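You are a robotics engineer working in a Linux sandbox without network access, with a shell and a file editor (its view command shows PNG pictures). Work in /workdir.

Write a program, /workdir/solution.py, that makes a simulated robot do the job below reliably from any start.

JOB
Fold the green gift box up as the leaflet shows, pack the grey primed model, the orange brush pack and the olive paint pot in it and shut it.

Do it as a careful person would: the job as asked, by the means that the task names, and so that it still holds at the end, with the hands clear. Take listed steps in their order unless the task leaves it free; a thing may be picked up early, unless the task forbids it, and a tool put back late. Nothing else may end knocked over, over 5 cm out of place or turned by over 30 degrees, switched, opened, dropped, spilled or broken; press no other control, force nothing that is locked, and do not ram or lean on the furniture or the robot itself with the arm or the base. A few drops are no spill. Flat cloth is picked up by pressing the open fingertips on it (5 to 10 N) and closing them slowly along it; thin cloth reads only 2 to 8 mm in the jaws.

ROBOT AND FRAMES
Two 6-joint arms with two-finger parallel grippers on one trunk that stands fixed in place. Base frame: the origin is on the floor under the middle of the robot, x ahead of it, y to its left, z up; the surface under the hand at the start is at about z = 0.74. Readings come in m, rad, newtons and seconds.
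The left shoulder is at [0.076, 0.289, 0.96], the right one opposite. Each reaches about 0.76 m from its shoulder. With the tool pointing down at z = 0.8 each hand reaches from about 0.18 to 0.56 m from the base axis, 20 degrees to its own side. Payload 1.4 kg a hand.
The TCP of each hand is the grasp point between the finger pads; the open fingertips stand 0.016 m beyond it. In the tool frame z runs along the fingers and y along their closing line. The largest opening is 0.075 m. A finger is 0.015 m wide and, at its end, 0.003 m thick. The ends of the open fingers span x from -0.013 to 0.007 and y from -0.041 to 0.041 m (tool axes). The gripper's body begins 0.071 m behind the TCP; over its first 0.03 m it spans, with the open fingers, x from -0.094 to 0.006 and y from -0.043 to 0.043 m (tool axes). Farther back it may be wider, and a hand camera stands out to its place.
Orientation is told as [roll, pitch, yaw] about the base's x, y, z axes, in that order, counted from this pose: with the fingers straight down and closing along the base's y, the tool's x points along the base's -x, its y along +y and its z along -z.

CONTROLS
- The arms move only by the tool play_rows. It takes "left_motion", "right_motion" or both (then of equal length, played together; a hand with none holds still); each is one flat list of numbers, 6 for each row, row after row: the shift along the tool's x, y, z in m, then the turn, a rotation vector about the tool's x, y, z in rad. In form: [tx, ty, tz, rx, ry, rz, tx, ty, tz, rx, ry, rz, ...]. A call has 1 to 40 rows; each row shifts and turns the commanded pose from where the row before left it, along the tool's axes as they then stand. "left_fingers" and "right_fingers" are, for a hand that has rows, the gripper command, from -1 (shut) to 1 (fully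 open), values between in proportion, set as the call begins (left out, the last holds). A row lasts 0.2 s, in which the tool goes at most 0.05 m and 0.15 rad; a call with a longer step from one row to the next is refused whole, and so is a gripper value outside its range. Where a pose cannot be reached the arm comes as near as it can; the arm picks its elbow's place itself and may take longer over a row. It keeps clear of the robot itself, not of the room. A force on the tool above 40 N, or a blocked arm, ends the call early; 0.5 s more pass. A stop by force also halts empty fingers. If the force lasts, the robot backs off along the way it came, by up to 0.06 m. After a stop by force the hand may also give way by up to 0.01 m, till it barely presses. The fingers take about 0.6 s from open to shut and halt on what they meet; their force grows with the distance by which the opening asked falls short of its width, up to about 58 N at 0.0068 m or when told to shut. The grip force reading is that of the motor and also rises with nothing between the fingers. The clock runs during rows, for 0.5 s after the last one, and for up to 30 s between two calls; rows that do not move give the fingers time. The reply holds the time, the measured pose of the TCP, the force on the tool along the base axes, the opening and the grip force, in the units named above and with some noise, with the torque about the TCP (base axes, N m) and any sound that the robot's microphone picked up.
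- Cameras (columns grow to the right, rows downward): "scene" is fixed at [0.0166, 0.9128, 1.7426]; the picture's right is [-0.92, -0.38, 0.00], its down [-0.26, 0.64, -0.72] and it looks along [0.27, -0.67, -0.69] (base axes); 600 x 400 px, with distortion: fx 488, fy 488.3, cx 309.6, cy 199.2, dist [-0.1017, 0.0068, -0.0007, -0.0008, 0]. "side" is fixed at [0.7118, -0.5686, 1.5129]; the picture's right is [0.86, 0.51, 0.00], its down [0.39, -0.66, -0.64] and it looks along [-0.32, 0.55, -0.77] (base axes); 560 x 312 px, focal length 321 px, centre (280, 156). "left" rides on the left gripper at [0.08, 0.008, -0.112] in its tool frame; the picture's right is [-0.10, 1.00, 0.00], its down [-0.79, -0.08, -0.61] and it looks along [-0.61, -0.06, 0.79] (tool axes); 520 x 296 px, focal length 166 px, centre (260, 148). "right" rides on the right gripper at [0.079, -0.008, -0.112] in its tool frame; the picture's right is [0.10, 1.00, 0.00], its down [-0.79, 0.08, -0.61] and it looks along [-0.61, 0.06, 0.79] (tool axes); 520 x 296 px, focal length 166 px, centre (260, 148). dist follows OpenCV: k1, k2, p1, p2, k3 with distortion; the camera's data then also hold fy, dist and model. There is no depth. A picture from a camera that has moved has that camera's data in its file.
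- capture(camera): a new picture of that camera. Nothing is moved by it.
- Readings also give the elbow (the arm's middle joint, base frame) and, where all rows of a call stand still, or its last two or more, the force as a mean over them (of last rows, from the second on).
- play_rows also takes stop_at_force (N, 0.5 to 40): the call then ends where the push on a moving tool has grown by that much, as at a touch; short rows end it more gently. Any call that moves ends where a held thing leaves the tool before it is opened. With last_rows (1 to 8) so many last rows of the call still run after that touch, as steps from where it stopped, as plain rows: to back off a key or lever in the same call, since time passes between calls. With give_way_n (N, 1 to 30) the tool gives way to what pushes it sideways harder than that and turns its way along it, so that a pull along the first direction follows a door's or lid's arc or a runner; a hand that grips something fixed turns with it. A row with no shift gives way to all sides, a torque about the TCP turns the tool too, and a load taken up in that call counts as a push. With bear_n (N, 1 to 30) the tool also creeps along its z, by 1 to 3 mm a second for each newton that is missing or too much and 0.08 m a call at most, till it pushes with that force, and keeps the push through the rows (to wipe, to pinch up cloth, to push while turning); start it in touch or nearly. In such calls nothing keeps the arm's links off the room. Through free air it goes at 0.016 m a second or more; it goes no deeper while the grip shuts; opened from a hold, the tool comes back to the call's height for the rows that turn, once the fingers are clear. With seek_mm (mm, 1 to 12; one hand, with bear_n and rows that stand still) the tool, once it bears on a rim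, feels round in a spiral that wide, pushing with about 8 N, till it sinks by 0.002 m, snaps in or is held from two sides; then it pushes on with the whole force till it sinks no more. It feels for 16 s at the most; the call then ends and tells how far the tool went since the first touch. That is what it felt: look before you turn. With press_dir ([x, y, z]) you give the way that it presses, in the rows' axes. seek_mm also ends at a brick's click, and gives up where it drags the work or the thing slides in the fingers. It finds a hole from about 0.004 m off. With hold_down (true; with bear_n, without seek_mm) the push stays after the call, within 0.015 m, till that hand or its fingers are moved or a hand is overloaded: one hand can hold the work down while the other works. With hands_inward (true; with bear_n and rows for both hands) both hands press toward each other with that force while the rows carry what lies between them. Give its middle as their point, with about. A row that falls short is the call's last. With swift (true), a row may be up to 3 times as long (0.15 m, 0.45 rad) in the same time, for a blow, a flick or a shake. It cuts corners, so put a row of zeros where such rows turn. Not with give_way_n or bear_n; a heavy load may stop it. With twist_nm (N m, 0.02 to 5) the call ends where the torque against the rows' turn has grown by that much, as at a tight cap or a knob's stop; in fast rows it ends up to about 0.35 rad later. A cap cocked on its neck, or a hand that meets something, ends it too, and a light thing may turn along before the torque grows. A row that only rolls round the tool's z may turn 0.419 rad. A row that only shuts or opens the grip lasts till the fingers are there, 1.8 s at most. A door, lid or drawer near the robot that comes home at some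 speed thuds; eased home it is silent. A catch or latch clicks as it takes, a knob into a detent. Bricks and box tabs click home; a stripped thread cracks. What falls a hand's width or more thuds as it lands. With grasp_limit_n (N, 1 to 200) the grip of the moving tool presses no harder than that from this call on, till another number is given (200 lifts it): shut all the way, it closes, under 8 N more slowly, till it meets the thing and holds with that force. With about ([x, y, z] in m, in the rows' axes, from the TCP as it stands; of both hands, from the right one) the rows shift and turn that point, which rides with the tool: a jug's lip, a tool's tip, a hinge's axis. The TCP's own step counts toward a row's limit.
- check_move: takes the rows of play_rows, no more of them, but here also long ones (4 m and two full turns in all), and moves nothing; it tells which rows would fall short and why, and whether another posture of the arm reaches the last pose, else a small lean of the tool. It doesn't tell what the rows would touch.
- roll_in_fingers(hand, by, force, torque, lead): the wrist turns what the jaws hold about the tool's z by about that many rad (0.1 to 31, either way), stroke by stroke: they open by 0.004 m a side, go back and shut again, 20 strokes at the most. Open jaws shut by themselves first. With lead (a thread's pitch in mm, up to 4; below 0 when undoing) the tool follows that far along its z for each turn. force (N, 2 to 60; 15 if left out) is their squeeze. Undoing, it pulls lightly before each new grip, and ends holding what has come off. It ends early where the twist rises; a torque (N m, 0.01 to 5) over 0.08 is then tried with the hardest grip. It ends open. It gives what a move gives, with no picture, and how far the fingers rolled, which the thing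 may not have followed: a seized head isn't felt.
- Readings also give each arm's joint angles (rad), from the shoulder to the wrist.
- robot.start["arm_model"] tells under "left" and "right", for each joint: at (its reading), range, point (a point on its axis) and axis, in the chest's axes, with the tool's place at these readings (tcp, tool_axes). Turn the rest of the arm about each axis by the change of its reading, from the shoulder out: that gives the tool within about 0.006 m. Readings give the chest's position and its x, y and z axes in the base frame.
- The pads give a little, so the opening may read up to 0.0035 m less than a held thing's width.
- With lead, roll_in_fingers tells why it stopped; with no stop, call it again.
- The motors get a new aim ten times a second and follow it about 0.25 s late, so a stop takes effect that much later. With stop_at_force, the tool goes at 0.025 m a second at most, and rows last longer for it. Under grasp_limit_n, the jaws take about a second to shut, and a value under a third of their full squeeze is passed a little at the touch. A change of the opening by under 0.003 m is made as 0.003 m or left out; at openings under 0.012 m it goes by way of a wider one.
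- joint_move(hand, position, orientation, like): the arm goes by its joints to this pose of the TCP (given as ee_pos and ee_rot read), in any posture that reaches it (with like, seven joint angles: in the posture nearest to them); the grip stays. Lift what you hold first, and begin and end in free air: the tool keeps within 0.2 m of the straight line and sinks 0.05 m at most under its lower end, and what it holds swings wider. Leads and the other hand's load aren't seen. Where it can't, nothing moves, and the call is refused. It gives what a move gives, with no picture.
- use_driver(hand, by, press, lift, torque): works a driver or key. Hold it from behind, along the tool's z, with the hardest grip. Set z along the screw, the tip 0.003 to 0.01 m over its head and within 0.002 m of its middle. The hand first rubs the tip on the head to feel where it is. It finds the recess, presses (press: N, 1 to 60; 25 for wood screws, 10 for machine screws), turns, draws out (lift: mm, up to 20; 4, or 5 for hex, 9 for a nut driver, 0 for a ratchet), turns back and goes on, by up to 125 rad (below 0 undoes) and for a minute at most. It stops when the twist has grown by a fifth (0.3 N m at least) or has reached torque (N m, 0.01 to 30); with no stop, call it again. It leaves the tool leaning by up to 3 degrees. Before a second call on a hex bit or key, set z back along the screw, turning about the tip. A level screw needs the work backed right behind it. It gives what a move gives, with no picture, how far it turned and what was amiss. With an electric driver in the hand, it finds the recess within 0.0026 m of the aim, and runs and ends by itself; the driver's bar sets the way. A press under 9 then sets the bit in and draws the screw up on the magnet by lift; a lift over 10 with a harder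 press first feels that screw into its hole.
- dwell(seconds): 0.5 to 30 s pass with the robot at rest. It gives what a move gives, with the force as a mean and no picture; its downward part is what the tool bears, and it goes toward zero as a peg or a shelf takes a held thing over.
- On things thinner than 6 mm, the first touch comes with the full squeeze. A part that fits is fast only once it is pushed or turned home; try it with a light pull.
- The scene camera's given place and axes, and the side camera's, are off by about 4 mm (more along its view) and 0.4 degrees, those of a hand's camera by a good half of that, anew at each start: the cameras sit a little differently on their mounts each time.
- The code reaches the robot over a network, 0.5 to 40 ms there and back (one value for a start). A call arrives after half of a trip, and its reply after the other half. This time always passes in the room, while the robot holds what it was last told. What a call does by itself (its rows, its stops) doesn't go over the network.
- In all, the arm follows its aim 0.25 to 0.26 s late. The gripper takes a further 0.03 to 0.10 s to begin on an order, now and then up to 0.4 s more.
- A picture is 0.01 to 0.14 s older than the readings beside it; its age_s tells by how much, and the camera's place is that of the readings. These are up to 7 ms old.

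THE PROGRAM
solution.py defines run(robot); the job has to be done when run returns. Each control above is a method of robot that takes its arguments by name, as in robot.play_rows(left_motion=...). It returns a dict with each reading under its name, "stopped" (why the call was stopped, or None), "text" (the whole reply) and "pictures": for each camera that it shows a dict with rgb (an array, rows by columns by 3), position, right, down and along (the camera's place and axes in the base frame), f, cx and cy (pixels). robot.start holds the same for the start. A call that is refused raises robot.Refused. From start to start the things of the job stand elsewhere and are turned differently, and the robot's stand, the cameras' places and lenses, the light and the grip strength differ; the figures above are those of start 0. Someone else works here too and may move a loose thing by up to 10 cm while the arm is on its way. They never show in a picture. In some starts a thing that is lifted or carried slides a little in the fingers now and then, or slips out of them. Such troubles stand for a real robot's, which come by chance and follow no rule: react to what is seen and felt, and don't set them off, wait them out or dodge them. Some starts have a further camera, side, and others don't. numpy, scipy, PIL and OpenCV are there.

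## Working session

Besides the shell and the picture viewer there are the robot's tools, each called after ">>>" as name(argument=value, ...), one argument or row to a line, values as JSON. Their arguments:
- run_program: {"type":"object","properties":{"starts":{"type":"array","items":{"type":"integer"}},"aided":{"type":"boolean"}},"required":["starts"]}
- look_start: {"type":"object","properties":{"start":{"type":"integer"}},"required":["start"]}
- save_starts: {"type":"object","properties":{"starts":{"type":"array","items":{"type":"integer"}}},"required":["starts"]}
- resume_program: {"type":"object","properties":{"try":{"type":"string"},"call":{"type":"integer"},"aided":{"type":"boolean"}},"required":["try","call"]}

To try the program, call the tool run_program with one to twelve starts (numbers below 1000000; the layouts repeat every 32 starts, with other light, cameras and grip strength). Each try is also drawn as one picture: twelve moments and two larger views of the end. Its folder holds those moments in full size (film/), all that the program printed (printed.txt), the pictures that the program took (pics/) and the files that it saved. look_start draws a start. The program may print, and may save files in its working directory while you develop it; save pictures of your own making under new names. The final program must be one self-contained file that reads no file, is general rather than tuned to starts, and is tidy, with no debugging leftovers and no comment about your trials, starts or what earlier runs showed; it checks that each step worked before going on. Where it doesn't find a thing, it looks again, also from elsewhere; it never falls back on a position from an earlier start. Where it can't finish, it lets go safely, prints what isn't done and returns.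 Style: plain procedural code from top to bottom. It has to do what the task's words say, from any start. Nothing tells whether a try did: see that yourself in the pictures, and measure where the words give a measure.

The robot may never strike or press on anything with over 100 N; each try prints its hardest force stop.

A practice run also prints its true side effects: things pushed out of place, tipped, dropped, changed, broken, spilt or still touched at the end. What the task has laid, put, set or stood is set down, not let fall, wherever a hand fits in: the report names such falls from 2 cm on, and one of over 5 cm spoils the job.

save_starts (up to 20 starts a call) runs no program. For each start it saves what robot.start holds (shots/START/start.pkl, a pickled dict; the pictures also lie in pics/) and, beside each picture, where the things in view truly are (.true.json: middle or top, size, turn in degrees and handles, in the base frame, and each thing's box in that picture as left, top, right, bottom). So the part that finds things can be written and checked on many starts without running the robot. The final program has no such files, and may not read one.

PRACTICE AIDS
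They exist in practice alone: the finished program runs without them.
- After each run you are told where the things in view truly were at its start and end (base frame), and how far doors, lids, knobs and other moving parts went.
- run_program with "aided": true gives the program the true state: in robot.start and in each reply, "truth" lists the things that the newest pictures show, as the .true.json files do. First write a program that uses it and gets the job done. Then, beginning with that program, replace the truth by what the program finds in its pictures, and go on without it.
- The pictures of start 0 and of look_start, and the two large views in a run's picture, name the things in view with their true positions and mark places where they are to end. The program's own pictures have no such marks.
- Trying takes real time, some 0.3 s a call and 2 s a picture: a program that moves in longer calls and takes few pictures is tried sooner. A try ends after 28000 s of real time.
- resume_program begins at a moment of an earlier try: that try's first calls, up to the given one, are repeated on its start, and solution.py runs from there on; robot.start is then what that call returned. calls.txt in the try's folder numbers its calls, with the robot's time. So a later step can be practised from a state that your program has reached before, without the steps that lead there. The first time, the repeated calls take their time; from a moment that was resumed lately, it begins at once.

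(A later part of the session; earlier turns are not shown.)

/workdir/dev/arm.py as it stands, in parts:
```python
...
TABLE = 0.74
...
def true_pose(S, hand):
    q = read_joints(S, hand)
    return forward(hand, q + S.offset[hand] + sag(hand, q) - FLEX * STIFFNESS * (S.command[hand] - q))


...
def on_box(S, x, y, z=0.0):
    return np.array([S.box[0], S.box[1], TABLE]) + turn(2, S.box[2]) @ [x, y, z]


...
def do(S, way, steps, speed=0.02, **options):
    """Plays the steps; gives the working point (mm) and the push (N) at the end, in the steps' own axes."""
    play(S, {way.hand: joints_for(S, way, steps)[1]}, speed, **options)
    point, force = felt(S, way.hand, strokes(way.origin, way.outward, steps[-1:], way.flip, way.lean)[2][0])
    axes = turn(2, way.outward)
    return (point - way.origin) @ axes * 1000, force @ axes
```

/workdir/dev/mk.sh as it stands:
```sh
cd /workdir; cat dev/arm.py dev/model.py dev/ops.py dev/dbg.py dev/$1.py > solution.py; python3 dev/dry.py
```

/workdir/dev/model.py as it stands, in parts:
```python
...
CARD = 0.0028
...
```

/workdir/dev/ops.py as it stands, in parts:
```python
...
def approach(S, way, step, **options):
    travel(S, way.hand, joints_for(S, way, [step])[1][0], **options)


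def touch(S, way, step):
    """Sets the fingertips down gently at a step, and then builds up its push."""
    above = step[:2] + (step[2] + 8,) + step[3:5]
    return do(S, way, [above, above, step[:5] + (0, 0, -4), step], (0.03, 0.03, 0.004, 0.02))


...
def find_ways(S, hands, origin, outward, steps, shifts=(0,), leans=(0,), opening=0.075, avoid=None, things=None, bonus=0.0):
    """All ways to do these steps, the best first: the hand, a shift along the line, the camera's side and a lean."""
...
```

```bash
cd /workdir; cat dev/model.py dev/ops.py dev/dbg.py dev/e18.py
```

```text
HALF_PANELS = {
    'floor': (None, None, [(0, -76.6), (91.4, -76.6), (91.4, 76.6), (0, 76.6)]),
    'side': ('floor', (91.4, 0, 0), [(91.4, -74), (139.5, -74), (139.5, 74), (91.4, 74)]),
    'front ear': ('side', (116, -73.2, -90), [(94, -73.2), (94, -132), (127, -132), (138, -112), (138, -73.2)]),
    'back ear': ('side', (116, 73.2, 90), [(138, 73.2), (138, 111), (127, 131), (94, 131), (94, 73.2)]),
    'front wall': ('floor', (0, -76.6, -90), [(0, -125.7), (91, -125.7), (91, -76.6), (0, -76.6)]),
    'wall top': ('front wall', (0, -125.7, -90), [(0, -132.4), (88, -132.4), (88, -125.7), (0, -125.7)]),
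    'inner wall': ('wall top', (0, -132.4, -90), [(0, -178), (33, -178), (34, -181), (66, -181), (67, -178), (85, -178), (88, -132.4), (0, -132.4)]),
    'back wall': ('floor', (0, 76.6, 90), [(0, 76.6), (90, 76.6), (90, 125.6), (0, 125.6)]),
    'lid': ('back wall', (0, 125.6, 90), [(0, 125.6), (87, 125.6), (87, 268.4), (0, 268.4)]),
    'wing': ('lid', (87, 212, 0), [(87, 133), (97, 137), (108, 148), (118, 163), (126, 177), (126, 247), (87, 261)]),
    'flap': ('lid', (0, 268.4, 90), [(0, 268.4), (82, 268.4), (70, 309), (0, 309)])}


def make_panels():
    """The blank's panels: parent, a point of the crease, the way outward from it, the outline and points on the face."""
    panels = {}
    for name, (parent, crease, half) in HALF_PANELS.items():
        half = np.array(half) / 1000
        x, y, outward = crease or (0, 0, 0)
        for sign, prefix in ((1, 'right '), (-1, 'left ')) if half[0, 0] else ((1, ''),):
            outline = (half * [sign, 1])[::sign] if prefix else np.r_[half[1:-1], half[-2:0:-1] * [-1, 1]]
            mesh = np.stack(grid(*[np.linspace(a, b, int((b - a) / 0.012) + 2) for a, b in zip(outline.min(0), outline.max(0))]), 1)
            mesh = mesh[[cv2.pointPolygonTest(np.float32(outline * 1000), tuple(p * 1000), True) > -1 for p in mesh]]
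            panels[prefix + name] = SimpleNamespace(
                parent=prefix + parent if parent == 'side' else parent, crease=np.array([sign * x / 1000, y / 1000, 0]),
                outward=np.radians(outward + 180 * (sign < 0 and outward == 0)),
                outline=np.c_[outline, np.zeros(len(outline))], mesh=np.c_[mesh, np.zeros(len(mesh))])
    return panels


PANELS = make_panels()
CARD = 0.0028


def frames(box, folds):
    """For each panel, the turn and the shift that carry its points from the flat blank to the room."""
    placed = {'floor': (turn(2, box[2]), np.array([box[0], box[1], TABLE + CARD / 2]))}
    for name, panel in list(PANELS.items())[1:]:
        R, t = placed[panel.parent]
        fold = turn(2, panel.outward) @ turn(1, -np.radians(folds[name])) @ turn(2, -panel.outward)
        placed[name] = R @ fold, t + R @ (panel.crease - fold @ panel.crease)
    return placed


def raised(S, without=()):
    """Points of the card that stand up from the table, as spheres."""
    points = np.concatenate([PANELS[name].mesh @ R.T + t for name, (R, t) in frames(S.box, S.folds).items() if name not in without])
    points = points[points[:, 2] > TABLE + 0.014]
    return np.c_[points, np.full(len(points), 0.002)]


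def arc(angle, radius, *more):
    return (radius * np.cos(np.radians(angle)), 0, 1.4 + radius * np.sin(np.radians(angle))) + more


def home(S, hand):
    return backward(hand, np.array([0.25, 0.42 * SIDE[hand], 0.95]), np.diag([-1.0, 1, -1]))


def lifted(hand, q, height):
    p, R = forward(hand, q)
    for rise in np.arange(max(TABLE + height - p[2], 0), 0, -0.02):
        up = backward(hand, p + rise * UP, R)
        if joint_room(up) > 0.03:
            return up
    return q


def travel(S, hand, goal, height=0.12, **options):
    play(S, {hand: [lifted(hand, S.command[hand], height), lifted(hand, goal, height), goal]}, 0.045, **options)


def park(S, hand):
    travel(S, hand, home(S, hand))


def approach(S, way, step, **options):
    travel(S, way.hand, joints_for(S, way, [step])[1][0], **options)


def touch(S, way, step):
    """Sets the fingertips down gently at a step, and then builds up its push."""
    above = step[:2] + (step[2] + 8,) + step[3:5]
    return do(S, way, [above, above, step[:5] + (0, 0, -4), step], (0.03, 0.03, 0.004, 0.02))


def resync(S, hand):
    p, R = forward(hand, S.command[hand])
    yaw, pitch, roll = Rotation.from_matrix(R @ np.diag([-1.0, 1, -1])).as_euler('ZYX')
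    S.reply = S.robot.joint_move(hand=hand, position=p.tolist(), orientation=[roll, pitch, yaw], like=S.reply[hand + '_joint angles'])


def find_ways(S, hands, origin, outward, steps, shifts=(0,), leans=(0,), opening=0.075, avoid=None, things=None, bonus=0.0):
    """All ways to do these steps, the best first: the hand, a shift along the line, the camera's side and a lean."""
    shift, flip, lean = grid(np.array(shifts) / 1000, (1, -1), np.radians(leans))
    origins = origin + shift[:, None] * turn(2, outward)[:, 1]
    ways = []
    for hand in hands:
        score = rate(S, hand, strokes(origins, outward, steps, flip, lean), opening, avoid, things)
        ways += [SimpleNamespace(hand=hand, origin=origins[k], outward=outward, flip=flip[k], lean=lean[k], shift=shift[k], steps=steps, opening=opening,
                                 score=score[k], merit=score[k] - 0.4 * abs(lean[k]) - 2 * abs(shift[k]) + bonus) for k in range(len(score))]
    return sorted(ways, key=lambda way: -way.merit)


def find_holds(S, hand, spots, lines, push, things, opening=0.06, ends=None):
    """Ways to press on the card with fingers that lie along one of lines, the best first; with ends, to slide there too."""
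    k, line, flip, lean = grid(np.arange(len(spots)), np.arange(len(lines)), (1, -1), np.radians([-36, -18, 0, 18, 36]))
    outward = np.array(lines)[line]
    poses = strokes(spots[k], outward, [(0, 0, 50, 0), (0, 0, 3, 0)] + [(0, 0, 3, 0), (0, 0, 50, 0)] * (ends is not None), flip, lean)
    poses[3][:, 1:3] = push
    if ends is not None:
        poses[0][:, 2:] += (ends - spots)[k, None]
    score = rate(S, hand, poses, opening, None, things)
    merit = score - 0.3 * np.abs(lean) - 0.1 * (line > 0)
    order = [i for i in np.argsort(-merit) if score[i] > -0.2]
    spheres = balls(hand, np.concatenate(aim(S, hand, *[a[order, 1:3] for a in poses]), 1), opening).reshape(len(order), -1, 4) if order else []
    return [SimpleNamespace(hand=hand, origin=spots[k[i]], spot=k[i], outward=outward[i], flip=flip[i], lean=lean[i], shift=0, spheres=s, opening=opening,
                            push=tuple(push @ turn(2, outward[i])), score=score[i], merit=merit[i]) for i, s in zip(order, spheres)]


def hold(S, way):
    approach(S, way, (0, 0, 60, 0), opening=way.opening, grasp_limit_n=30)
    touch(S, way, (0, 0, 3, 0, 0, 0, 0, way.push[2]))
    if any(way.push[:2]):
        do(S, way, [(0, 0, 3, 0, 0) + way.push], 0.03)


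def unhold(S, way):
    do(S, way, [(0, 0, 3, 0, 0, 0, 0, way.push[2]), (0, 0, 3, 0), (0, 0, 50, 0)], 0.03)
    park(S, way.hand)


def plan_slide(S, goal, spots, push=11):
    """Two holds, well apart, with which the hands can slide the card to goal."""
    here, there = [np.array([[box[0], box[1], TABLE] + turn(2, box[2]) @ [x, y, 0] for x, y in spots]) for box in (S.box, goal)]
    holds = {}
    for hand in SIDE:
        best = {}
        for way in find_holds(S, hand, here, np.arange(4) * np.pi / 4, np.array([0, 0, -push]), raised(S), 0.0, there):
            best.setdefault(way.spot, way)
        holds[hand] = list(best.values())
    pairs = [(min(a.merit, b.merit, (gap(a.spheres, b.spheres) - 0.02) / 0.03) + 3 * min(length(a.origin - b.origin), 0.25), i, j)
             for i, a in enumerate(holds['left']) for j, b in enumerate(holds['right']) if length(a.origin - b.origin) > 0.11]
    _, i, j = max(pairs)
    return holds['left'][i], holds['right'][j]


def slide(S, goal, spots):
    ways = plan_slide(S, goal, spots)
    goals = {}
    for way in ways:
        hold(S, show(way))
        x, y = spots[way.spot]
        path = np.array([[box[0], box[1], TABLE] + turn(2, box[2]) @ [x, y, 0] for box in np.linspace(S.box, goal, 6)])
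        path = (path - way.origin) @ turn(2, way.outward) * 1000
        heading = np.gradient(path, axis=0)
        drag = -0.42 * way.push[2] * heading / np.maximum(length(heading), 2)[:, None]
        steps = [(p[0], p[1], 3, 0, 0, f[0], f[1], way.push[2]) for p, f in zip(path, drag)]
        goals[way.hand] = joints_for(S, way, steps + [steps[-1][:5] + way.push, steps[-1][:5], steps[-1][:2] + (50, 0)])[1]
    play(S, goals, [0.015] + [0.006] * 5 + [0.015, 0.025, 0.03])
    S.box = np.array(goal, float)


def with_holder(S, ways, held, holds, offset=1.0):
    """The best pair of a way and a hold by the other hand that lies within offset of the way's line of push."""
    best, top = None, -1.0
    for way in ways[:150]:
        if way.merit + 1 < top or way.score < -0.2:
            continue
        along = turn(2, way.outward)[:, 1]
        near = [h for h in holds[OTHER[way.hand]] if abs((h.origin - way.origin) @ along) <= offset and way.merit + h.merit > top][:120]
        if near:
            room = (gap(np.array([h.spheres for h in near]), swept(S, way, held(way), way.opening)) - 0.008) / 0.016
            scores = np.minimum([h.score for h in near], room)
            total = way.merit + np.array([h.merit - h.score for h in near]) + scores + 2 * np.minimum(np.minimum(scores, way.score) - 0.4, 0)
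            if total.max() > top:
                top, best = total.max(), (way, near[total.argmax()], min(way.score, scores[total.argmax()]))
    return best


def crease_of(S, name):
    panel = PANELS[name]
    return on_box(S, *panel.crease[:2]), S.box[2] + panel.outward


def pinch_steps(width):
    """The inner fingertip stands on the card and the outer one lifts the edge as the hand tilts."""
    x = width - 67
    return [(x, 0, 45, -3, -38), (x, 0, 3, -3, -38, 0, 0, -24), (x + 2, 0, 3, -3, -35, -5, 0, -24), (x + 2, 0, 3, 11, -35, -5, 0, -24),
            (x + 3, 0, 3, 22, -34, -5, 0, -20)]


def pinch(S, name, width, shifts):
    steps = pinch_steps(width)
    things = raised(S, [name] + [n for n, p in PANELS.items() if p.parent == name])
    way = show(find_ways(S, SIDE, *crease_of(S, name), steps, shifts, (-24, -12, 0, 12, 24), 0.075, None, things)[0])
    park(S, OTHER[way.hand])
    approach(S, way, steps[0], opening=0.075, grasp_limit_n=200)
    touch(S, way, steps[1])
    D(S, way, steps[2:3], opening=0.064, still=1)
    D(S, way, steps[2:3], opening=0, grasp_limit_n=11, still=3)
    D(S, way, steps[3:4], still=0)
    D(S, way, steps[4:], still=6)
    D(S, way, [steps[4][:5] + (0, 0, -10), steps[4][:5], (width - 64, 0, 50, 0, -38)], opening=0.075)
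    return way


def lift_steps(width, tilt, Q=10):
    """The outer fingertip slides over the table under the raised edge and sweeps the flap up."""
    steps = [(width + 12, 0, 0, tilt, 15, 0, 0, -4), (width, 0, 0, tilt, 15, -5, 0, -4), (width - 1, 0, 0, tilt, 15, -Q, 0, -2)]
    for angle, push, lift in ((12, Q, 1.5), (22, Q, 1.5), (35, Q - 1, 0.5), (48, Q - 2, 0)):
        steps.append((width * np.cos(np.radians(angle)) - 1, 0, width * np.sin(np.radians(angle)) - 5 - angle / 8, tilt, 15, -push, 0, lift))
    return steps + [arc(62, width - 12, tilt, 15, -7, 0, -1), arc(80, width - 17, tilt / 2, 15, -6.5, 0, 0)]


def plan_raise(S, name, width, shifts, depths, push=19):
    origin, outward = crease_of(S, name)
    axes, things = turn(2, outward), raised(S, [name] + [n for n, p in PANELS.items() if p.parent == name])
    ways = []
    for ramp in (-18, -10, -3, 4):
        lift = lift_steps(width, ramp)
        steps = [(width + 12, 0, 50, ramp, 15)] + [lift[i] for i in (0, 2, 4, 6, 8)] + [arc(85, 30, -5)]
        for way in find_ways(S, SIDE, origin, outward, steps, shifts, range(-36, 37, 12), 0.03, None, things, -0.015 * ramp):
            way.ramp = ramp
            ways.append(way)
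    ways.sort(key=lambda way: -way.merit)
    spots = np.array([origin + axes @ [-depth, along, 0] for depth in depths for along in (-0.035, 0, 0.035)])
    holds = {hand: find_holds(S, hand, spots, outward + np.radians([90, 40, 140]), axes @ [5, 0, -push], things) for hand in SIDE}
    return with_holder(S, ways, lambda way: way.steps[2:], holds, 0.026)
def truth(r):
    return {t['name'].replace('green gift box','').strip() or 'box':t for t in r.get('truth',[])}
SHORT={'left side':'LS','right side':'RS','left front ear':'LF','right front ear':'RF','left back ear':'LB','right back ear':'RB','front wall':'FW','wall top':'WT','inner wall':'IW','back wall':'BW','lid':'LID','left lid wing':'LW','right lid wing':'RW','lid flap':'FL'}
def tr(S,*cams,sync=False):
    d={}
    for c in cams: d.update(truth(S.robot.capture(camera=c)))
    s=''; old=S.__dict__.setdefault('seen',{})
    for k,v in SHORT.items():
        if k in d: S.folds[k.replace('lid wing','wing').replace('lid flap','flap')]=d[k]['now']
        if k in d and abs(d[k]['now']-old.get(k,0))>1.5: s+=f" {v}={d[k]['now']:.0f}"; old[k]=d[k]['now']
    if 'box' in d:
        b=np.r_[d['box']['centre'][:2],np.radians(d['box']['yaw'])]+S.gauge; c=np.r_[(b-S.box)[:2]*1e3,np.degrees(b-S.box)[2],(d['box']['centre'][2]-0.7415)*1e3]
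        if np.abs(c-getattr(S,'shown',0)).max()>2: s+=f" box={c.round().astype(int)}"; S.shown=c
        if sync: S.box=b; S.shown=0
    return s
def dump(S,name='state.pkl'):
    pickle.dump({k:v for k,v in S.__dict__.items() if k not in('robot','reply')},open(name,'wb'))
def load(robot,path):
    S=SimpleNamespace(robot=robot,reply=robot.start); S.folds={n:0.0 for n in PANELS}; S.__dict__.update(pickle.load(open(path,'rb'))); return S
def load_old(robot,path):
    B=pickle.load(open(path,'rb')); B0=pickle.load(open('/workdir/runs/005_start22/state.pkl','rb'))
    return SimpleNamespace(robot=robot,reply=robot.start,folds={n:0.0 for n in PANELS},offset=B['off'],mount=B['mount'],box=B['box'],command={h:backward(h,*B['cmd'][h]) for h in SIDE},gauge=B0['box']-[0.38,0.076,np.radians(2)])
def D(S,way,steps,look=True,tag='',cams=None,**k):
    p,F=do(S,way,steps,**k); h=way.hand
    ex={k:str(v)[:60] for k,v in S.reply.items() if 'sound' in k or 'hear' in k}
    print(f"{tag} {h[0]} {np.round(steps[-1][:4]).astype(int)} d={(p-steps[-1][:3]).round().astype(int)} F={F.round().astype(int)} w={S.reply[h+'_gripper_width']*1e3:.0f} o={length(read_pose(S.reply,h)[0]-forward(h,S.command[h])[0])*1e3:.0f}".replace('  ',' ').replace('  ',' ').replace('[ ','['),ex or '',tr(S,*(cams or (h,))) if look else '')
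    return p,F
def show(way,tag=''):
    print('pick',tag,way.hand,f"shift={way.shift*1e3:.0f} flip={way.flip} lean={np.degrees(way.lean):.0f} score={way.score:.2f}",getattr(way,'ramp','')); return way
def run(robot):
    S=load_old(robot,'/workdir/runs/005_start22/state.pkl'); print(tr(S,'side',sync=True))
    for h in SIDE: park(S,h)
    w=SimpleNamespace(hand='left',origin=on_box(S,0.0,0.05),outward=S.box[2],flip=-1,lean=0.0); out=[]
    for l in (-40,-30,-20,-10,0,10,20,30):
        w.lean=np.radians(l)
        if l==-40: approach(S,w,(0,0,30,0),opening=0)
        touch(S,w,(0,0,3,0,0,0,0,-4)); p,R=true_pose(S,'left'); out.append((round(R[2,0],2),round((p[2]+0.016*R[2,2]-TABLE-CARD)*1e3,1))); do(S,w,[(0,0,20,0)])
    print('tip',[(float(a),float(b)) for a,b in out])
    slide(S,np.array([0.405,0.11,np.radians(17)]),[(x,y) for x in (-0.05,0.05) for y in (-0.15,-0.1,-0.04,0.04,0.1,0.17,0.24)]); print(tr(S,'side',sync=True)); dump(S,'f.pkl')
    for name in ('right side','left side'):
        w=pinch(S,name,48,(-40,-20,0,20,40)); tr(S,w.hand,sync=True)
        w2,H,sc=plan_raise(S,name,48,(-55,-25,0,25,55),(0.07,0.1,0.13)); show(w2); show(H); print('pick t',sc,(H.origin-on_box(S,0,0)).round(3))
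        park(S,w.hand); w=w2
        hold(S,H); approach(S,w,w.steps[0],opening=0.03,grasp_limit_n=200); L=lift_steps(48,w.ramp)
        touch(S,w,L[0]); do(S,w,L[1:2],speed=0.015)
        for q in (L[2:3],L[3:5],L[5:7],L[7:]): p,F=D(S,w,q,speed=0.01)
        D(S,w,[arc(85,30,-5)],opening=0,still=2)
        unhold(S,H)
        D(S,w,[arc(a,30,a-90,0,0,0,-6) for a in (95,108,120,130)],still=10)
        do(S,w,[arc(a,30,a-90,0,0,0,-2) for a in (120,108,95,82)])
        do(S,w,[arc(82,30,-8)],opening=0.04,still=2); D(S,w,[(5,0,80,-5)])
        park(S,w.hand); print(tr(S,'side',sync=True)); dump(S,name[0]+'.pkl')
```

```bash
cd /workdir; cat dev/e19.py; cat dev/e17.py; cat dev/dry.py; ls runs | tail -8; cat dev/vis.py; cat dev/base.py
```

```text
def run(robot):
    S=load_old(robot,'/workdir/runs/005_start22/state.pkl')
    for h in SIDE: park(S,h)
    w=SimpleNamespace(hand='left',origin=on_box(S,0.1,0.0),outward=S.box[2]+np.pi/2,flip=-1,lean=0.0)
    w=find_ways(S,('left',),on_box(S,0.1,0.0),S.box[2]+np.pi/2,[(0,0,3,0)])[0]
    def lag():
        p,R=read_pose(S.reply,'left'); p2,R2=forward('left',S.command['left']); return round(length(p-p2)*1e3),round(Rotation.from_matrix(R.T@R2).magnitude(),2)
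    for tag,plan in (('slow 8N',[((0,0,-8),0.002)]),('slow 16N',[((0,0,-16),0.005)]),('steps',[((0,0,-n),0.02) for n in (12,20,24,27,30,33)]),
                     ('lateral',[((0,0,-24),0.03)]+[((0,f,-24),0.02) for f in (3,5,7)]),('fast',[((0,0,-30),0.045)])):
        approach(S,w,(0,0,40,0),opening=0); touch(S,w,(0,0,3,0,0,0,0,-4))
        try:
            for F,v in plan:
                do(S,w,[(0,0,3,0,0)+F],v); print(tag,F,lag(),np.round(S.reply['left_contact_force']))
            do(S,w,[(0,0,3,0,0,0,0,-4),(0,0,40,0)],0.04)
        except GiveUp:
            print(tag,F,'planned',lag(),S.reply['text'][:300].replace('\n',' '))
            S.command['left']=read_joints(S,'left'); play(S,{'left':[lifted('left',S.command['left'],0.08)]}); resync(S,'left')
def run(robot):
    S=load(robot,'/workdir/runs/039_start22/state.pkl'); print(tr(S,'left',sync=True))
    HB=('left','right'); sh=(-50,-25,0,25,50); u=S.box[2]+np.pi; h='left'
    ST=[(57,0,40,-8,25),(57,0,2,-8,25,0,0,-4),(49,0,2,-8,25,-8,0,-3),(49,0,3,-8,25,-8,0,1),(45,0,12,-8,25,-7,0,2),(36,0,24,-8,25,-5,0,1.5),(27,0,30,-8,25,-4,0,0.5),arc(85,30,-5)]
    OV=[arc(110,30,20,0,0,0,-6),arc(133,30,43,0,0,0,-6)]
    w,H=choose_pair(S,HB,on_box(S,-0.092,0),u,ST+OV,ST,sh,(-25,-12,0,12,25),0.05,FLOOR_SPOTS,16); show(w); show(H)
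    if w.hand!=h: park(S,h)
    approach(S,w,ST[0],opening=0.05); hold(S,H)
    touch(S,w,ST[1])
    for q in ST[2:-1]: D(S,w,[q],speed=0.012)
    D(S,w,ST[-1:],opening=0,grasp_limit_n=200,still=2); assert S.reply[w.hand+'_gripper_width']>0.001; unhold(S,H)
    D(S,w,[arc(a,30,a-90,0,0,0,-6) for a in (95,108,120,133)],still=10)
    do(S,w,[arc(a,30,a-90,0,0,0,-2) for a in (120,108,95,82)])
    do(S,w,[arc(82,30,-8)],opening=0.04,still=2); D(S,w,[(5,0,80,-5)])
    tr(S,w.hand,sync=True); park(S,w.hand); dump(S)
    for sx,sy in ((-1,-1),):
        s=-sx*sy; u=S.box[2]+(sx<0)*np.pi; f=-27.5; z=24
        E=[(32,-32*s,70,0,f),(32,-32*s,z,0,f),(-5,-32*s,z,0,f,-1.5,0,0),(-25,-22*s,z,0,f,-1.5,1.5*s,0),(-33,-5*s,z,0,f,0,2*s,0),(-33,20*s,z,0,f,0,2*s,0),(-17,20*s,z,0,-11)]
        w,H=choose_pair(S,HB,on_box(S,0.092*sx,0.0732*sy),u,E,E,(0,),(-20,-10,0,10,20),0.055,FLOOR_SPOTS,10); show(w,'ear'); show(H)
        hold(S,H); approach(S,w,E[0],opening=0.055); cams=(w.hand,H.hand)
        for q in E[1:-1]: D(S,w,[q],speed=0.012,cams=cams)
        D(S,w,E[-1:],opening=0.022,grasp_limit_n=200,still=10,cams=cams)
        D(S,w,[(-33,20*s,z,0,f),(-33,-25*s,z,0,f),(-33,-25*s,80,0,f)],opening=0.055,cams=cams)
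        park(S,w.hand); unhold(S,H); tr(S,'side',sync=True); dump(S,'s2.pkl')
import sys,pickle,os,io,contextlib
os.makedirs('/workdir/tmp/dry',exist_ok=True); os.chdir('/workdir/tmp/dry')
g={}; exec(open('/workdir/solution.py').read(),g)
class Fake:
    class Refused(Exception): pass
    def __init__(s): s.start=pickle.load(open('/workdir/shots/22/start.pkl','rb')); s.r=dict(s.start); s.r['truth']=[]; s.n=0
    def play_rows(s,**k):
        s.n+=1
        for h in ('left','right'):
            if h+'_fingers' in k: s.r[h+'_gripper_width']=max(0.003,(k[h+'_fingers']+1)*0.0375) if k.get('grasp_limit_n',99)>20 else 0.068
        return dict(s.r)
    def capture(s,camera): return dict(s.r)
    def joint_move(s,**k): return dict(s.r)
    def dwell(s,**k): return dict(s.r)
f=Fake(); buf=io.StringIO()
try:
    with contextlib.redirect_stdout(buf): g['run'](f)
    print('dry ok',f.n,'calls'); print('\n'.join(l for l in buf.getvalue().split('\n') if 'GAP' in l or 'pick' in l))
except SystemExit: print('\n'.join(buf.getvalue().split('\n')[-2:]),'after',f.n,'calls')
038_start22
039_start22
040_start22
041_start22
042_start22
043_start22
044_start22
045_start22
TOP=0.0028
HALF=np.array([(0,-178),(33,-178),(34,-181),(66,-181),(67,-178),(85,-178),(88,-132),(88,-126),(91,-126),(91,-74),(94,-74),(94,-132),(127,-132),(138,-112),(138,-74),(139.5,-74),(139.5,74),(138,74),(138,111),(127,131),(94,131),(94,76),(90,76),(90,126),(87,126),(87,133),(97,137),(108,148),(118,163),(126,177),(126,247),(87,261),(87,269),(82,269),(70,309),(0,309)])*1e-3
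def outline_samples(step=0.005):
    P=[];N=[];I=[]
    for i,(a,b) in enumerate(zip(HALF[:-1],HALF[1:])):
        L=np.linalg.norm(b-a)
        if L<0.008 or (0.089<a[0]<0.095 and abs(a[0]-b[0])<1e-4): continue
        d=(b-a)/L
        for s in np.linspace(0.003,L-0.003,max(1,int(L/step))):
            for m in (1,-1): P.append((a+d*s)*[m,1]); N.append([m*d[1],-d[0]]); I.append(i)
    return np.array(P),np.array(N),np.array(I)
def cam_pose(c): 
    R=np.array([c['right'],c['down'],c['along']],float).T; U,_,V=np.linalg.svd(R)
    return np.array(c['position'],float),U@V
def project(c,Pc):
    z=np.maximum(Pc[...,2],1e-3); x=Pc[...,0]/z; y=Pc[...,1]/z
    if 'dist' in c:
        k1,k2,p1,p2,k3=c['dist']; r=np.minimum(x*x+y*y,1.5); g=1+k1*r+k2*r*r+k3*r**3
        x,y=x*g+2*p1*x*y+p2*(r+2*x*x), y*g+p1*(r+2*y*y)+2*p2*x*y
    return np.stack([c['f']*x+c['cx']-0.5,c.get('fy',c['f'])*y+c['cy']-0.5],-1)
def sample(im,uv): return cv2.remap(im,uv[...,0].astype(np.float32),uv[...,1].astype(np.float32),cv2.INTER_LINEAR,borderMode=cv2.BORDER_CONSTANT,borderValue=0)
def layers(c):
    im=c['rgb'].astype(np.float32); sm=cv2.GaussianBlur(im,(0,0),0.8)
    green=(sm[...,1]-np.maximum(sm[...,0],sm[...,2]))/(sm[...,1]+15)
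    return green,np.ascontiguousarray(0.5*(im[...,0]+im[...,2]))
def find_edges(c,lay,A,Bq,reach):
    green,lum=lay; a=project(c,A); t=project(c,Bq[0])-a; t/=np.linalg.norm(t,axis=1,keepdims=True)+1e-9
    n=np.c_[t[:,1],-t[:,0]]; n*=np.sign(np.sum(n*(project(c,Bq[1])-a),1))[:,None]
    s=np.arange(-reach-4,reach+4.1,0.5); uv=a[:,None]+n[:,None]*s[None,:,None]
    G=sample(green,uv); Lm=sample(lum,uv); k=np.arange(8,len(s)-8)
    grad=(Lm[:,k+2]-Lm[:,k-2])/(Lm[:,k+5]+20)
    ok=(np.maximum(G[:,k-5],G[:,k-8])>0.13)&(G[:,k+6]<0.09)&(Lm[:,k+5]>1.35*Lm[:,k-5])
    sc=grad*ok*(1-0.3*np.abs(s[k])/reach); j=sc.argmax(1); r=np.arange(len(a)); good=(sc[r,j]>0.15)&(A[:,2]>0.03)
    j=k[j]; lo=np.min([Lm[r,j-d] for d in (2,3,4,5)],0); hi=Lm[r,j+5]
    w=np.clip((np.stack([Lm[r,j+d] for d in range(-3,4)],1)-lo[:,None])/(hi-lo+1e-6)[:,None],0,1)
    off=s[j]+0.5*(3.5-w.sum(1))
    return a+n*off[:,None],n,good
def fit_flat(c,p,R,reaches=(30,20,12,7,4,3,2,2)):
    """p,R: camera in the box frame"""
    P,N,I=outline_samples(); lay=layers(c)
    for reach in reaches:
        z=np.where(np.sum((p[:2]-P)*N,1)>0,0.0,TOP); X=np.c_[P,z]
        f=lambda X,p=p,R=R:(X-p)@R
        q,n,good=find_edges(c,lay,f(X),(f(X+np.c_[-N[:,1],N[:,0],0*z]*1e-3),f(X+np.c_[N,0*z]*1e-3)),reach)
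        if good.sum()<12: return None
        for it in range(4):
            res=lambda d:np.sum((project(c,(X[good]-p-d[:3])@(Rot.from_rotvec(d[3:]).as_matrix()@R))-q[good])*n[good],1)
            r=res(np.zeros(6)); J=np.stack([(res(np.eye(6)[i]*1e-5)-r)/1e-5 for i in range(6)],1)
            w=1/(1+(r/max(0.4,reach/4))**2)**2; H=J.T@(J*w[:,None])+np.diag([1e3]*3+[30]*3)*reach
            d=-np.linalg.solve(H,J.T@(w*r)); p=p+d[:3]; R=Rot.from_rotvec(d[3:]).as_matrix()@R
    return dict(p=p,R=R,n=int((np.abs(r)<1).sum()),rms=float(np.sqrt(np.sum(w*r*r)/w.sum())),H=H,r=r,I=I[good],q=q[good],X=X[good],nn=n[good])
import time, pickle, os
import numpy as np
import cv2
from scipy.spatial.transform import Rotation as Rot
np.set_printoptions(precision=4, suppress=True, linewidth=200)
R0 = np.diag([-1.0, 1.0, -1.0])
SIDE={'left':1.0,'right':-1.0}
def rx(a): c,s=np.cos(a),np.sin(a); return np.array([[1,0,0],[0,c,-s],[0,s,c]])
def ry(a): c,s=np.cos(a),np.sin(a); return np.array([[c,0,s],[0,1,0],[-s,0,c]])
def rz(a): c,s=np.cos(a),np.sin(a); return np.array([[c,-s,0],[s,c,0],[0,0,1]])
RT=np.array([[0,0,1.],[0,1,0],[-1,0,0]])
LO=np.array([-2.5,-1.536,0.035-np.pi/2,-1.536,-1.536,-2.059]); HI=np.array([2.5,2.059,3.054-np.pi/2,1.536,1.536,2.059])
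def canon(h,q):
    s=SIDE[h]; return np.array([-s*q[0],q[1],q[3]-np.pi/2,q[4],s*(q[5]-np.pi/2),-s*q[6]])
def chain(h,t):
    p1=np.array([0.06,0.3*SIDE[h],0.96]); R1=rz(t[0]); p2=p1+R1@[0.02,0,0]; R2=R1@ry(t[1]); p3=p2+R2@[0,0,0.264]
    R3=R2@ry(t[2]); p4=p3+R3@[0.245,0,0.06]; R4=R3@ry(t[3]); p5=p4+R4@[0.074,0,0]; R6=R4@rz(t[4])@rx(t[5])
    p=p5+R6@[0.1663,0,-0.044]
    return p,R6@RT,np.array([p1,p2,p3,p4,p5,p5]),np.array([[0,0,1],R1[:,1],R1[:,1],R1[:,1],R4[:,2],R6[:,0]])
def fk(h,t): return chain(h,t)[:2]
def ik(h,p,R):
    R6=R@RT.T; w=np.asarray(p)-R6@[0.1663,0,-0.044]-[0.06,0.3*SIDE[h],0.96]
    t1=np.arctan2(w[1],w[0]); M=rz(-t1)@R6
    t5=np.arcsin(np.clip(M[1,0],-1,1)); a=np.arctan2(-M[2,0],M[0,0]); N=(ry(a)@rz(t5)).T@M; t6=np.arctan2(N[2,1],N[1,1])
    x=np.hypot(w[0],w[1])-0.02-0.074*np.cos(a); z=w[2]+0.074*np.sin(a); d=np.hypot(x,z); L=np.hypot(0.245,0.06)
    c=(d*d-0.264**2-L*L)/(2*0.264*L); e=np.arccos(np.clip(c,-1,1))
    t2=np.arctan2(x,z)-np.arctan2(L*np.sin(e),0.264+L*np.cos(e)); t3=e-np.arctan2(0.245,0.06)
    t=np.array([t1,t2,t3,a-t2-t3,t5,t6])
    return t,min(np.min(t-LO),np.min(HI-t),(0.264+L-d)*10)
def rpy(r,p,y): return rz(y)@ry(p)@rx(r)@R0
def read_pose(r,h): return np.array(r[h+'_ee_pos']), rpy(*r[h+'_ee_rot'])
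class Bot: pass
def start(robot):
    B=Bot(); B.robot=robot; B.last=robot.start; B.cmd={h:read_pose(robot.start,h) for h in ('left','right')}; B.log=[]; B.verbose=True
    return B
def rows_to(p0,Ra,p1,Rb,n):
    rows=[]; rv=Rot.from_matrix(Ra.T@Rb).as_rotvec()/n; R=Ra; dR=Rot.from_rotvec(rv).as_matrix()
    for i in range(n):
        rows+=list(R.T@(p1-p0)/n)+list(rv); R=R@dR
    return [float(v) for v in rows]
def go(B,left=None,right=None,v=0.04,w=0.13,still=0,tag='',**kw):
    T={h:t for h,t in (('left',left),('right',right)) if t is not None}
    n=1
    for h,(p,R) in T.items():
        if ik(h,p,R)[1]<0.02: print('UNREACHABLE',tag,h,p,ik(h,p,R)); return None
        n=max(n,int(np.ceil(np.linalg.norm(np.array(p)-B.cmd[h][0])/v)),int(np.ceil(Rot.from_matrix(B.cmd[h][1].T@R).magnitude()/w)))
    for h,(p,R) in T.items():
        kw[h+'_motion']=rows_to(*B.cmd[h],np.array(p,float),R,n)+[0.0]*6*still
        B.cmd[h]=(np.array(p,float),R)
    t=time.time(); r=B.robot.play_rows(**kw); B.last=r
    s=f'[{tag}] t={r["time"]} stop={r["stopped"]}'
    for h in T:
        p,R=read_pose(r,h)
        s+=f' {h} dp={((p-B.cmd[h][0])*1000).round(1)} dr={np.degrees(Rot.from_matrix(R@B.cmd[h][1].T).as_rotvec()).round(1)} F={r[h+"_contact_force"]} w={r[h+"_gripper_width"]}'
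    if B.verbose: print(s)
    B.log.append((tag,r,dict(B.cmd)))
    return r
def cap(B,c,tag=''):
    r=B.robot.capture(camera=c); B.log.append((tag,r,dict(B.cmd))); return r
def save(B): pickle.dump(B.log,open('log.pkl','wb'))
```

View /workdir/start0/pics/000_side.png

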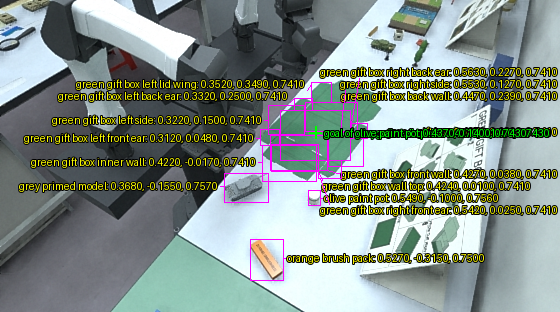

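```bash
cd /workdir; sed -i 's/np.array(\[0.405,0.11,np.radians(17)\])/np.array([0.41,0.08,np.radians(30)])/' dev/e18.py; time sh dev/mk.sh e18
```

```text
dry ok 78 calls
pick  left shift=0 flip=1 lean=0 score=1.00 
pick  right shift=0 flip=-1 lean=0 score=1.00 
pick  left shift=40 flip=1 lean=0 score=0.69 
pick  left shift=0 flip=1 lean=-24 score=1.00 -18
pick  right shift=0 flip=1 lean=-36 score=1.00 
pick t 1.0 [-0.033 -0.019  0.   ]
pick  left shift=0 flip=-1 lean=0 score=1.00 
pick  right shift=25 flip=-1 lean=-24 score=0.93 -3
pick  left shift=0 flip=-1 lean=0 score=1.00 
pick t 0.6103133933064385 [0.033 0.019 0.   ]
real	0m2.646s
user	0m2.528s
sys	0m0.301s
```

>>> resume_program(
  try="005_start22",
  call=24,
  aided=true,
)

```text
start 22: the program crashed; ended at 63 s after 17 calls; force stops 0; side effects: none; picture: runs/046_start22/film.png
truly, at the start (base frame, m): green gift box middle [0.38, 0.076, 0.741], turned 2.0 degrees; grey primed model middle [0.477, -0.145, 0.757], turned -62.0 degrees; green gift box inside top [0.38, 0.078, 0.743], turned 2.0 degrees; orange brush pack middle [0.321, -0.212, 0.75], turned 0.0 degrees; olive paint pot middle [0.309, -0.15, 0.756], turned -64.0 degrees; green gift box left side middle [0.264, 0.073, 0.741], turned to 0.0 degrees (shut 90.0, open 0.0); green gift box left back ear middle [0.261, 0.173, 0.741], turned to 0.0 degrees (shut 90.0, open 0.0); green gift box back wall middle [0.377, 0.177, 0.741], turned to -0.0 degrees (shut 90.0, open 0.0); green gift box inner wall middle [0.384, -0.081, 0.741], turned to -0.0 degrees (shut 90.0, open 0.0); green gift box wall top middle [0.383, -0.053, 0.741], turned to -0.0 degrees (shut 90.0, open 0.0); green gift box left front ear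 middle [0.267, -0.03, 0.741], turned to -0.0 degrees (shut 90.0, open 0.0); green gift box front wall middle [0.383, -0.025, 0.741], turned to -0.0 degrees (shut 90.0, open 0.0); green gift box left lid wing middle [0.268, 0.273, 0.741], turned to 0.0 degrees (shut 90.0, open 0.0); green gift box lid middle [0.374, 0.273, 0.741], turned to 0.0 degrees (shut 90.0, open 0.0); green gift box right side middle [0.496, 0.079, 0.741], turned to 0.0 degrees (shut 90.0, open 0.0); green gift box right back ear middle [0.493, 0.18, 0.741], turned to 0.0 degrees (shut 90.0, open 0.0)
truly, at the end (base frame, m): green gift box middle [0.38, 0.076, 0.742], turned 2.0 degrees; grey primed model middle [0.477, -0.145, 0.757], turned -62.0 degrees; green gift box inside top [0.38, 0.077, 0.743], turned 2.0 degrees; orange brush pack middle [0.321, -0.212, 0.75], turned 0.0 degrees; olive paint pot middle [0.309, -0.15, 0.756], turned -64.0 degrees; green gift box back wall middle [0.377, 0.177, 0.742], turned to 0.0 degrees (shut 90.0, open 0.0); green gift box right back ear middle [0.493, 0.18, 0.742], turned to 0.0 degrees (shut 90.0, open 0.0); green gift box right side middle [0.496, 0.079, 0.742], turned to 0.0 degrees (shut 90.0, open 0.0); green gift box left back ear middle [0.261, 0.173, 0.742], turned to 0.0 degrees (shut 90.0, open 0.0); green gift box left side middle [0.264, 0.072, 0.742], turned to 0.0 degrees (shut 90.0, open 0.0); green gift box lid middle [0.374, 0.273, 0.742], turned to -0.0 degrees (shut 90.0, open 0.0); green gift box front wall middle [0.383, -0.026, 0.742], turned to 0.0 degrees (shut 90.0, open 0.0); green gift box right lid wing middle [0.48, 0.279, 0.742], turned to 0.0 degrees (shut 90.0, open 0.0); green gift box wall top middle [0.383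, -0.053, 0.742], turned to -0.0 degrees (shut 90.0, open 0.0); green gift box left lid wing middle [0.268, 0.273, 0.742], turned to 0.0 degrees (shut 90.0, open 0.0); green gift box right front ear middle [0.499, -0.023, 0.742], turned to 0.0 degrees (shut 90.0, open 0.0)
truly, parts that move: green gift box left side turns from 90 (shut) to 0 (open) degrees: 0 at the start, 0 to 0 on the way, 0 at the end; green gift box left back ear turns from 90 (shut) to 0 (open) degrees: 0 at the start, 0 to 0 on the way, 0 at the end; green gift box back wall turns from 90 (shut) to 0 (open) degrees: -0 at the start, -0 to -0 on the way, 0 at the end; green gift box inner wall turns from 90 (shut) to 0 (open) degrees: -0 at the start, -0 to -0 on the way, -0 at the end; green gift box wall top turns from 90 (shut) to 0 (open) degrees: -0 at the start, -0 to -0 on the way, -0 at the end; green gift box left front ear turns from 90 (shut) to 0 (open) degrees: -0 at the start, -0 to -0 on the way, 0 at the end; green gift box front wall turns from 90 (shut) to 0 (open) degrees: -0 at the start, -0 to -0 on the way, 0 at the end; green gift box left lid wing turns from 90 (shut) to 0 (open) degrees: 0 at the start, 0 to 0 on the way, 0 at the end

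STOP None {'left hand out of reach, approached as far as the arm can': 'row 2 (row 2: joint 6 at its end (1 is at the shoulder); short by 0.003 m and 0.07 rad)'}
Traceback (most recent call last):
  File "solution.py", line 523, in run
    touch(S,w,(0,0,3,0,0,0,0,-4)); p,R=true_pose(S,'left'); out.append((round(R[2,0],2),round((p[2]+0.016*R[2,2]-TABLE-CARD)*1e3,1))); do(S,w,[(0,0,20,0)])
    ~~~~~^^^^^^^^^^^^^^^^^^^^^^^^
  File "solution.py", line 341, in touch
    return do(S, way, [above, above, step[:5] + (0, 0, -4), step], (0.03, 0.03, 0.004, 0.02))
  File "solution.py", line 251, in do
    play(S, {way.hand: joints_for(S, way, steps)[1]}, speed, **options)
    ~~~~^^^^^^^^^^^^^^^^^^^^^^^^^^^^^^^^^^^^^^^^^^^^^^^^^^^^^^^^^^^^^^^
  File "solution.py", line 196, in play
    raise GiveUp('the arm stopped short')
<run_path>.GiveUp: the arm stopped short
```

```bash
cd /workdir; python3 - <<'E'
s=open('dev/e18.py').read()
a=s.index("    w=SimpleNamespace(hand='left'"); b=s.index("    print('tip'")
s=s[:a]+"""    out=[]
    for l in (-36,-24,-12,0,12,24):
        w=find_ways(S,('left',),on_box(S,0.0,0.05),S.box[2]+np.radians(60),[(0,0,3,0)],leans=(l,))
        w=[x for x in w if x.flip==1][0]; print('pick',l,w.score)
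        if w.score<0: continue
        if not out: approach(S,w,(0,0,30,0),opening=0)
        touch(S,w,(0,0,3,0,0,0,0,-4)); p,R=true_pose(S,'left'); out.append((round(R[2,0],2),round((p[2]+0.016*R[2,2]-TABLE-CARD)*1e3,1))); do(S,w,[(0,0,20,0)])
"""+s[b:]
open('dev/e18.py','w').write(s)
E
sh dev/mk.sh e18
```

```text
dry ok 74 calls
pick -36 1.0
pick -24 1.0
pick -12 1.0
pick 0 1.0
pick 12 1.0
pick 24 0.2865189243427757
pick  left shift=0 flip=1 lean=0 score=1.00 
pick  right shift=0 flip=-1 lean=0 score=1.00 
pick  left shift=40 flip=1 lean=0 score=0.69 
pick  left shift=0 flip=1 lean=-24 score=1.00 -18
pick  right shift=0 flip=1 lean=-36 score=1.00 
pick t 1.0 [-0.033 -0.019  0.   ]
pick  left shift=0 flip=-1 lean=0 score=1.00 
pick  right shift=25 flip=-1 lean=-24 score=0.93 -3
pick  left shift=0 flip=-1 lean=0 score=1.00 
pick t 0.6103133933064385 [0.033 0.019 0.   ]
```

>>> resume_program(
  try="005_start22",
  call=24,
  aided=true,
)

```text
start 22: the program ran to its end; ended at 214 s after 104 calls; force stops 0; side effects: none; picture: runs/047_start22/film.png
truly, at the start (base frame, m): green gift box middle [0.38, 0.076, 0.741], turned 2.0 degrees; grey primed model middle [0.477, -0.145, 0.757], turned -62.0 degrees; green gift box inside top [0.38, 0.078, 0.743], turned 2.0 degrees; orange brush pack middle [0.321, -0.212, 0.75], turned 0.0 degrees; olive paint pot middle [0.309, -0.15, 0.756], turned -64.0 degrees; green gift box left side middle [0.264, 0.073, 0.741], turned to 0.0 degrees (shut 90.0, open 0.0); green gift box left back ear middle [0.261, 0.173, 0.741], turned to 0.0 degrees (shut 90.0, open 0.0); green gift box back wall middle [0.377, 0.177, 0.741], turned to -0.0 degrees (shut 90.0, open 0.0); green gift box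 inner wall middle [0.384, -0.081, 0.741], turned to -0.0 degrees (shut 90.0, open 0.0); green gift box wall top middle [0.383, -0.053, 0.741], turned to -0.0 degrees (shut 90.0, open 0.0); green gift box left front ear middle [0.267, -0.03, 0.741], turned to -0.0 degrees (shut 90.0, open 0.0); green gift box front wall middle [0.383, -0.025, 0.741], turned to -0.0 degrees (shut 90.0, open 0.0); green gift box left lid wing middle [0.268, 0.273, 0.741], turned to 0.0 degrees (shut 90.0, open 0.0); green gift box lid middle [0.374, 0.273, 0.741], turned to 0.0 degrees (shut 90.0, open 0.0); green gift box right side middle [0.496, 0.079, 0.741], turned to 0.0 degrees (shut 90.0, open 0.0); green gift box right back ear middle [0.493, 0.18, 0.741], turned to 0.0 degrees (shut 90.0, open 0.0)
truly, at the end (base frame, m): green gift box middle [0.41, 0.094, 0.742], turned 24.0 degrees; grey primed model middle [0.477, -0.145, 0.757], turned -62.0 degrees; green gift box inside top [0.41, 0.096, 0.743], turned 24.0 degrees; orange brush pack middle [0.321, -0.212, 0.75], turned 0.0 degrees; olive paint pot middle [0.309, -0.15, 0.756], turned -64.0 degrees; green gift box lid flap middle [0.292, 0.358, 0.742], turned to 0.0 degrees (shut 90.0, open 0.0); green gift box lid middle [0.329, 0.274, 0.741], turned to -0.0 degrees (shut 90.0, open 0.0); green gift box left lid wing middle [0.232, 0.234, 0.742], turned to 0.0 degrees (shut 90.0, open 0.0); green gift box right lid wing middle [0.425, 0.32, 0.742], turned to 0.1 degrees (shut 90.0, open 0.0); blue box lid middle [0.436, -0.545, 0.757], turned -90.0 degrees; green gift box back wall middle [0.369, 0.187, 0.742], turned to 0.0 degrees (shut 90.0, open 0.0); green gift box right back ear middle [0.459, 0.227, 0.765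], turned to 0.0 degrees (shut 90.0, open 0.0); green gift box left back ear middle [0.263, 0.139, 0.744], turned to 0.2 degrees (shut 90.0, open 0.0); green gift box right side middle [0.501, 0.135, 0.765], turned to 71.7 degrees (shut 90.0, open 0.0); green gift box left front ear middle [0.347, -0.047, 0.744], turned to 0.1 degrees (shut 90.0, open 0.0); green gift box left side middle [0.305, 0.047, 0.744], turned to 6.3 degrees (shut 90.0, open 0.0)
truly, parts that move: green gift box left side turns from 90 (shut) to 0 (open) degrees: 0 at the start, 0 to 16.8 on the way, 6.3 at the end; green gift box left back ear turns from 90 (shut) to 0 (open) degrees: 0 at the start, 0 to 0.2 on the way, 0.2 at the end; green gift box back wall turns from 90 (shut) to 0 (open) degrees: -0 at the start, -0 to -0 on the way, 0 at the end; green gift box inner wall turns from 90 (shut) to 0 (open) degrees: -0 at the start, -0 to 0.1 on the way, 0 at the end; green gift box wall top turns from 90 (shut) to 0 (open) degrees: -0 at the start, -0 to -0 on the way, -0 at the end; green gift box left front ear turns from 90 (shut) to 0 (open) degrees: -0 at the start, -0 to 0.1 on the way, 0.1 at the end; green gift box front wall turns from 90 (shut) to 0 (open) degrees: -0 at the start, -0 to 0.2 on the way, 0.1 at the end; green gift box left lid wing turns from 90 (shut) to 0 (open) degrees: 0 at the start, 0 to 0 on the way, 0 at the end

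pick -36 1.0
pick -24 1.0
pick -12 1.0
pick 0 1.0
pick 12 1.0
pick 24 0.2865189243427757
tip [(-0.57, 3.3), (-0.38, 1.9), (-0.19, 0.7), (0.0, -0.8), (0.2, 0.7), (0.4, 2.6)]
pick  left shift=0 flip=1 lean=0 score=1.00 
pick  right shift=0 flip=-1 lean=0 score=1.00 
 box=[-14  -1  -9   0]
pick  left shift=40 flip=1 lean=0 score=0.34 
 l [-17 0 3 -3] d=[0 -1 1] F=[-5 0 -24] w=66 o=81   box=[ 2  0  0 -1]
 l [-17 0 3 -3] d=[0 -1 1] F=[-5 0 -24] w=66 o=81  
 l [-17 0 3 11] d=[0 -1 1] F=[-5 0 -24] w=65 o=98   RS=17
 l [-16 0 3 22] d=[-20 -1 -6] F=[-3 1 -20] w=18 o=85   RS=6
 l [-16 0 50 0] d=[-1 -1 2] F=[0 0 -1] w=75 o=3  
pick  left shift=0 flip=1 lean=-36 score=1.00 -18
pick  right shift=0 flip=1 lean=-36 score=0.87 
pick t 0.8708134702881029 [-0.036 -0.014  0.   ]
 l [47 0 0 -18] d=[3 3 0] F=[-10 -1 -3] w=31 o=79  
 l [44 0 10 -18] d=[3 3 3] F=[-10 -1 0] w=31 o=73   RS=22
 l [31 0 25 -18] d=[8 4 1] F=[-9 -1 -1] w=31 o=65   RS=40
 l [5 0 32 -9] d=[-16 2 -1] F=[-5 0 -1] w=30 o=37   RS=113
 l [3 0 31 -5] d=[3 4 9] F=[1 -3 -5] w=2 o=10   RS=84
 l [-19 0 24 40] d=[4 -4 10] F=[2 -1 -9] w=2 o=60   RS=132 box=[11 -3  0 -1]
 l [5 0 80 -5] d=[0 1 -2] F=[0 0 1] w=40 o=2   RS=72

pick  left shift=0 flip=-1 lean=0 score=1.00 
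 l [-17 0 3 -3] d=[2 -1 2] F=[-6 0 -25] w=64 o=49   box=[-3 -2  0 -1]
 l [-17 0 3 -3] d=[1 -1 2] F=[-6 0 -25] w=61 o=49  
 l [-17 0 3 11] d=[1 -2 1] F=[-5 0 -25] w=59 o=54   LS=17
 l [-16 0 3 22] d=[-11 -1 -5] F=[-4 0 -18] w=26 o=51   LS=9
 l [-16 0 50 0] d=[1 1 -2] F=[0 0 0] w=75 o=2   box=[-1 -1  0  0]
pick  right shift=25 flip=-1 lean=-24 score=0.93 4
pick  left shift=0 flip=-1 lean=0 score=1.00 
pick t 0.26524699661851897 [0.036 0.013 0.   ]
 r [47 0 0 4] d=[-82 0 18] F=[-1 0 0] w=30 o=4   LS=6
 r [44 0 10 4] d=[-85 -6 30] F=[0 0 1] w=30 o=4  
 r [31 0 25 4] d=[-66 -3 22] F=[0 -1 -1] w=30 o=2  
 r [5 0 32 2] d=[-53 -2 20] F=[0 -1 -1] w=30 o=3  
 r [3 0 31 -5] d=[0 2 -1] F=[0 0 0] w=0 o=2  
 r [-19 0 24 40] d=[-14 4 -25] F=[7 3 4] w=0 o=14   box=[ 6  9  1 -1]
 r [5 0 80 -5] d=[8 -1 -4] F=[4 4 5] w=40 o=9
```

```bash
cd /workdir; tail -2 runs/047_start22/calls.txt | cut -c1-200; ls runs/047_start22; cat tmp/study3.py | head -40
```

```text
127 213.7 s play_rows
128 213.7 s capture
calls.txt
f.pkl
film
film.png
l.pkl
pics
printed.txt
r.pkl
solution.py
import sys,os
os.environ['OMP_NUM_THREADS']='1';os.environ['OPENBLAS_NUM_THREADS']='1'
for f in ('arm','model','ops'): exec(open(f'dev/{f}.py').read())
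S=SimpleNamespace(offset={h:np.zeros(6) for h in SIDE},folds={n:0.0 for n in PANELS})
def f(r): return ' .  ' if r is None or r[2]<0 else '%s%s%-2d'%(r[0].hand[0],'#' if r[2]>0.95 else int(r[2]*10),max(0,-r[0].ramp))
for yaw in eval(sys.argv[1]):
  print('yaw',yaw)
  for x in (0.34,0.38,0.42,0.46):
    s=''
    for y in (0.0,0.07,0.14,0.21,0.28):
        S.box=np.array([x,y,np.radians(yaw)])
        s+=' | '+' '.join(f(plan_raise(S,n,48,(-55,-25,0,25,55),(0.07,0.1,0.13))) for n in ('right side','left side'))
    print(x,s,flush=True)
```

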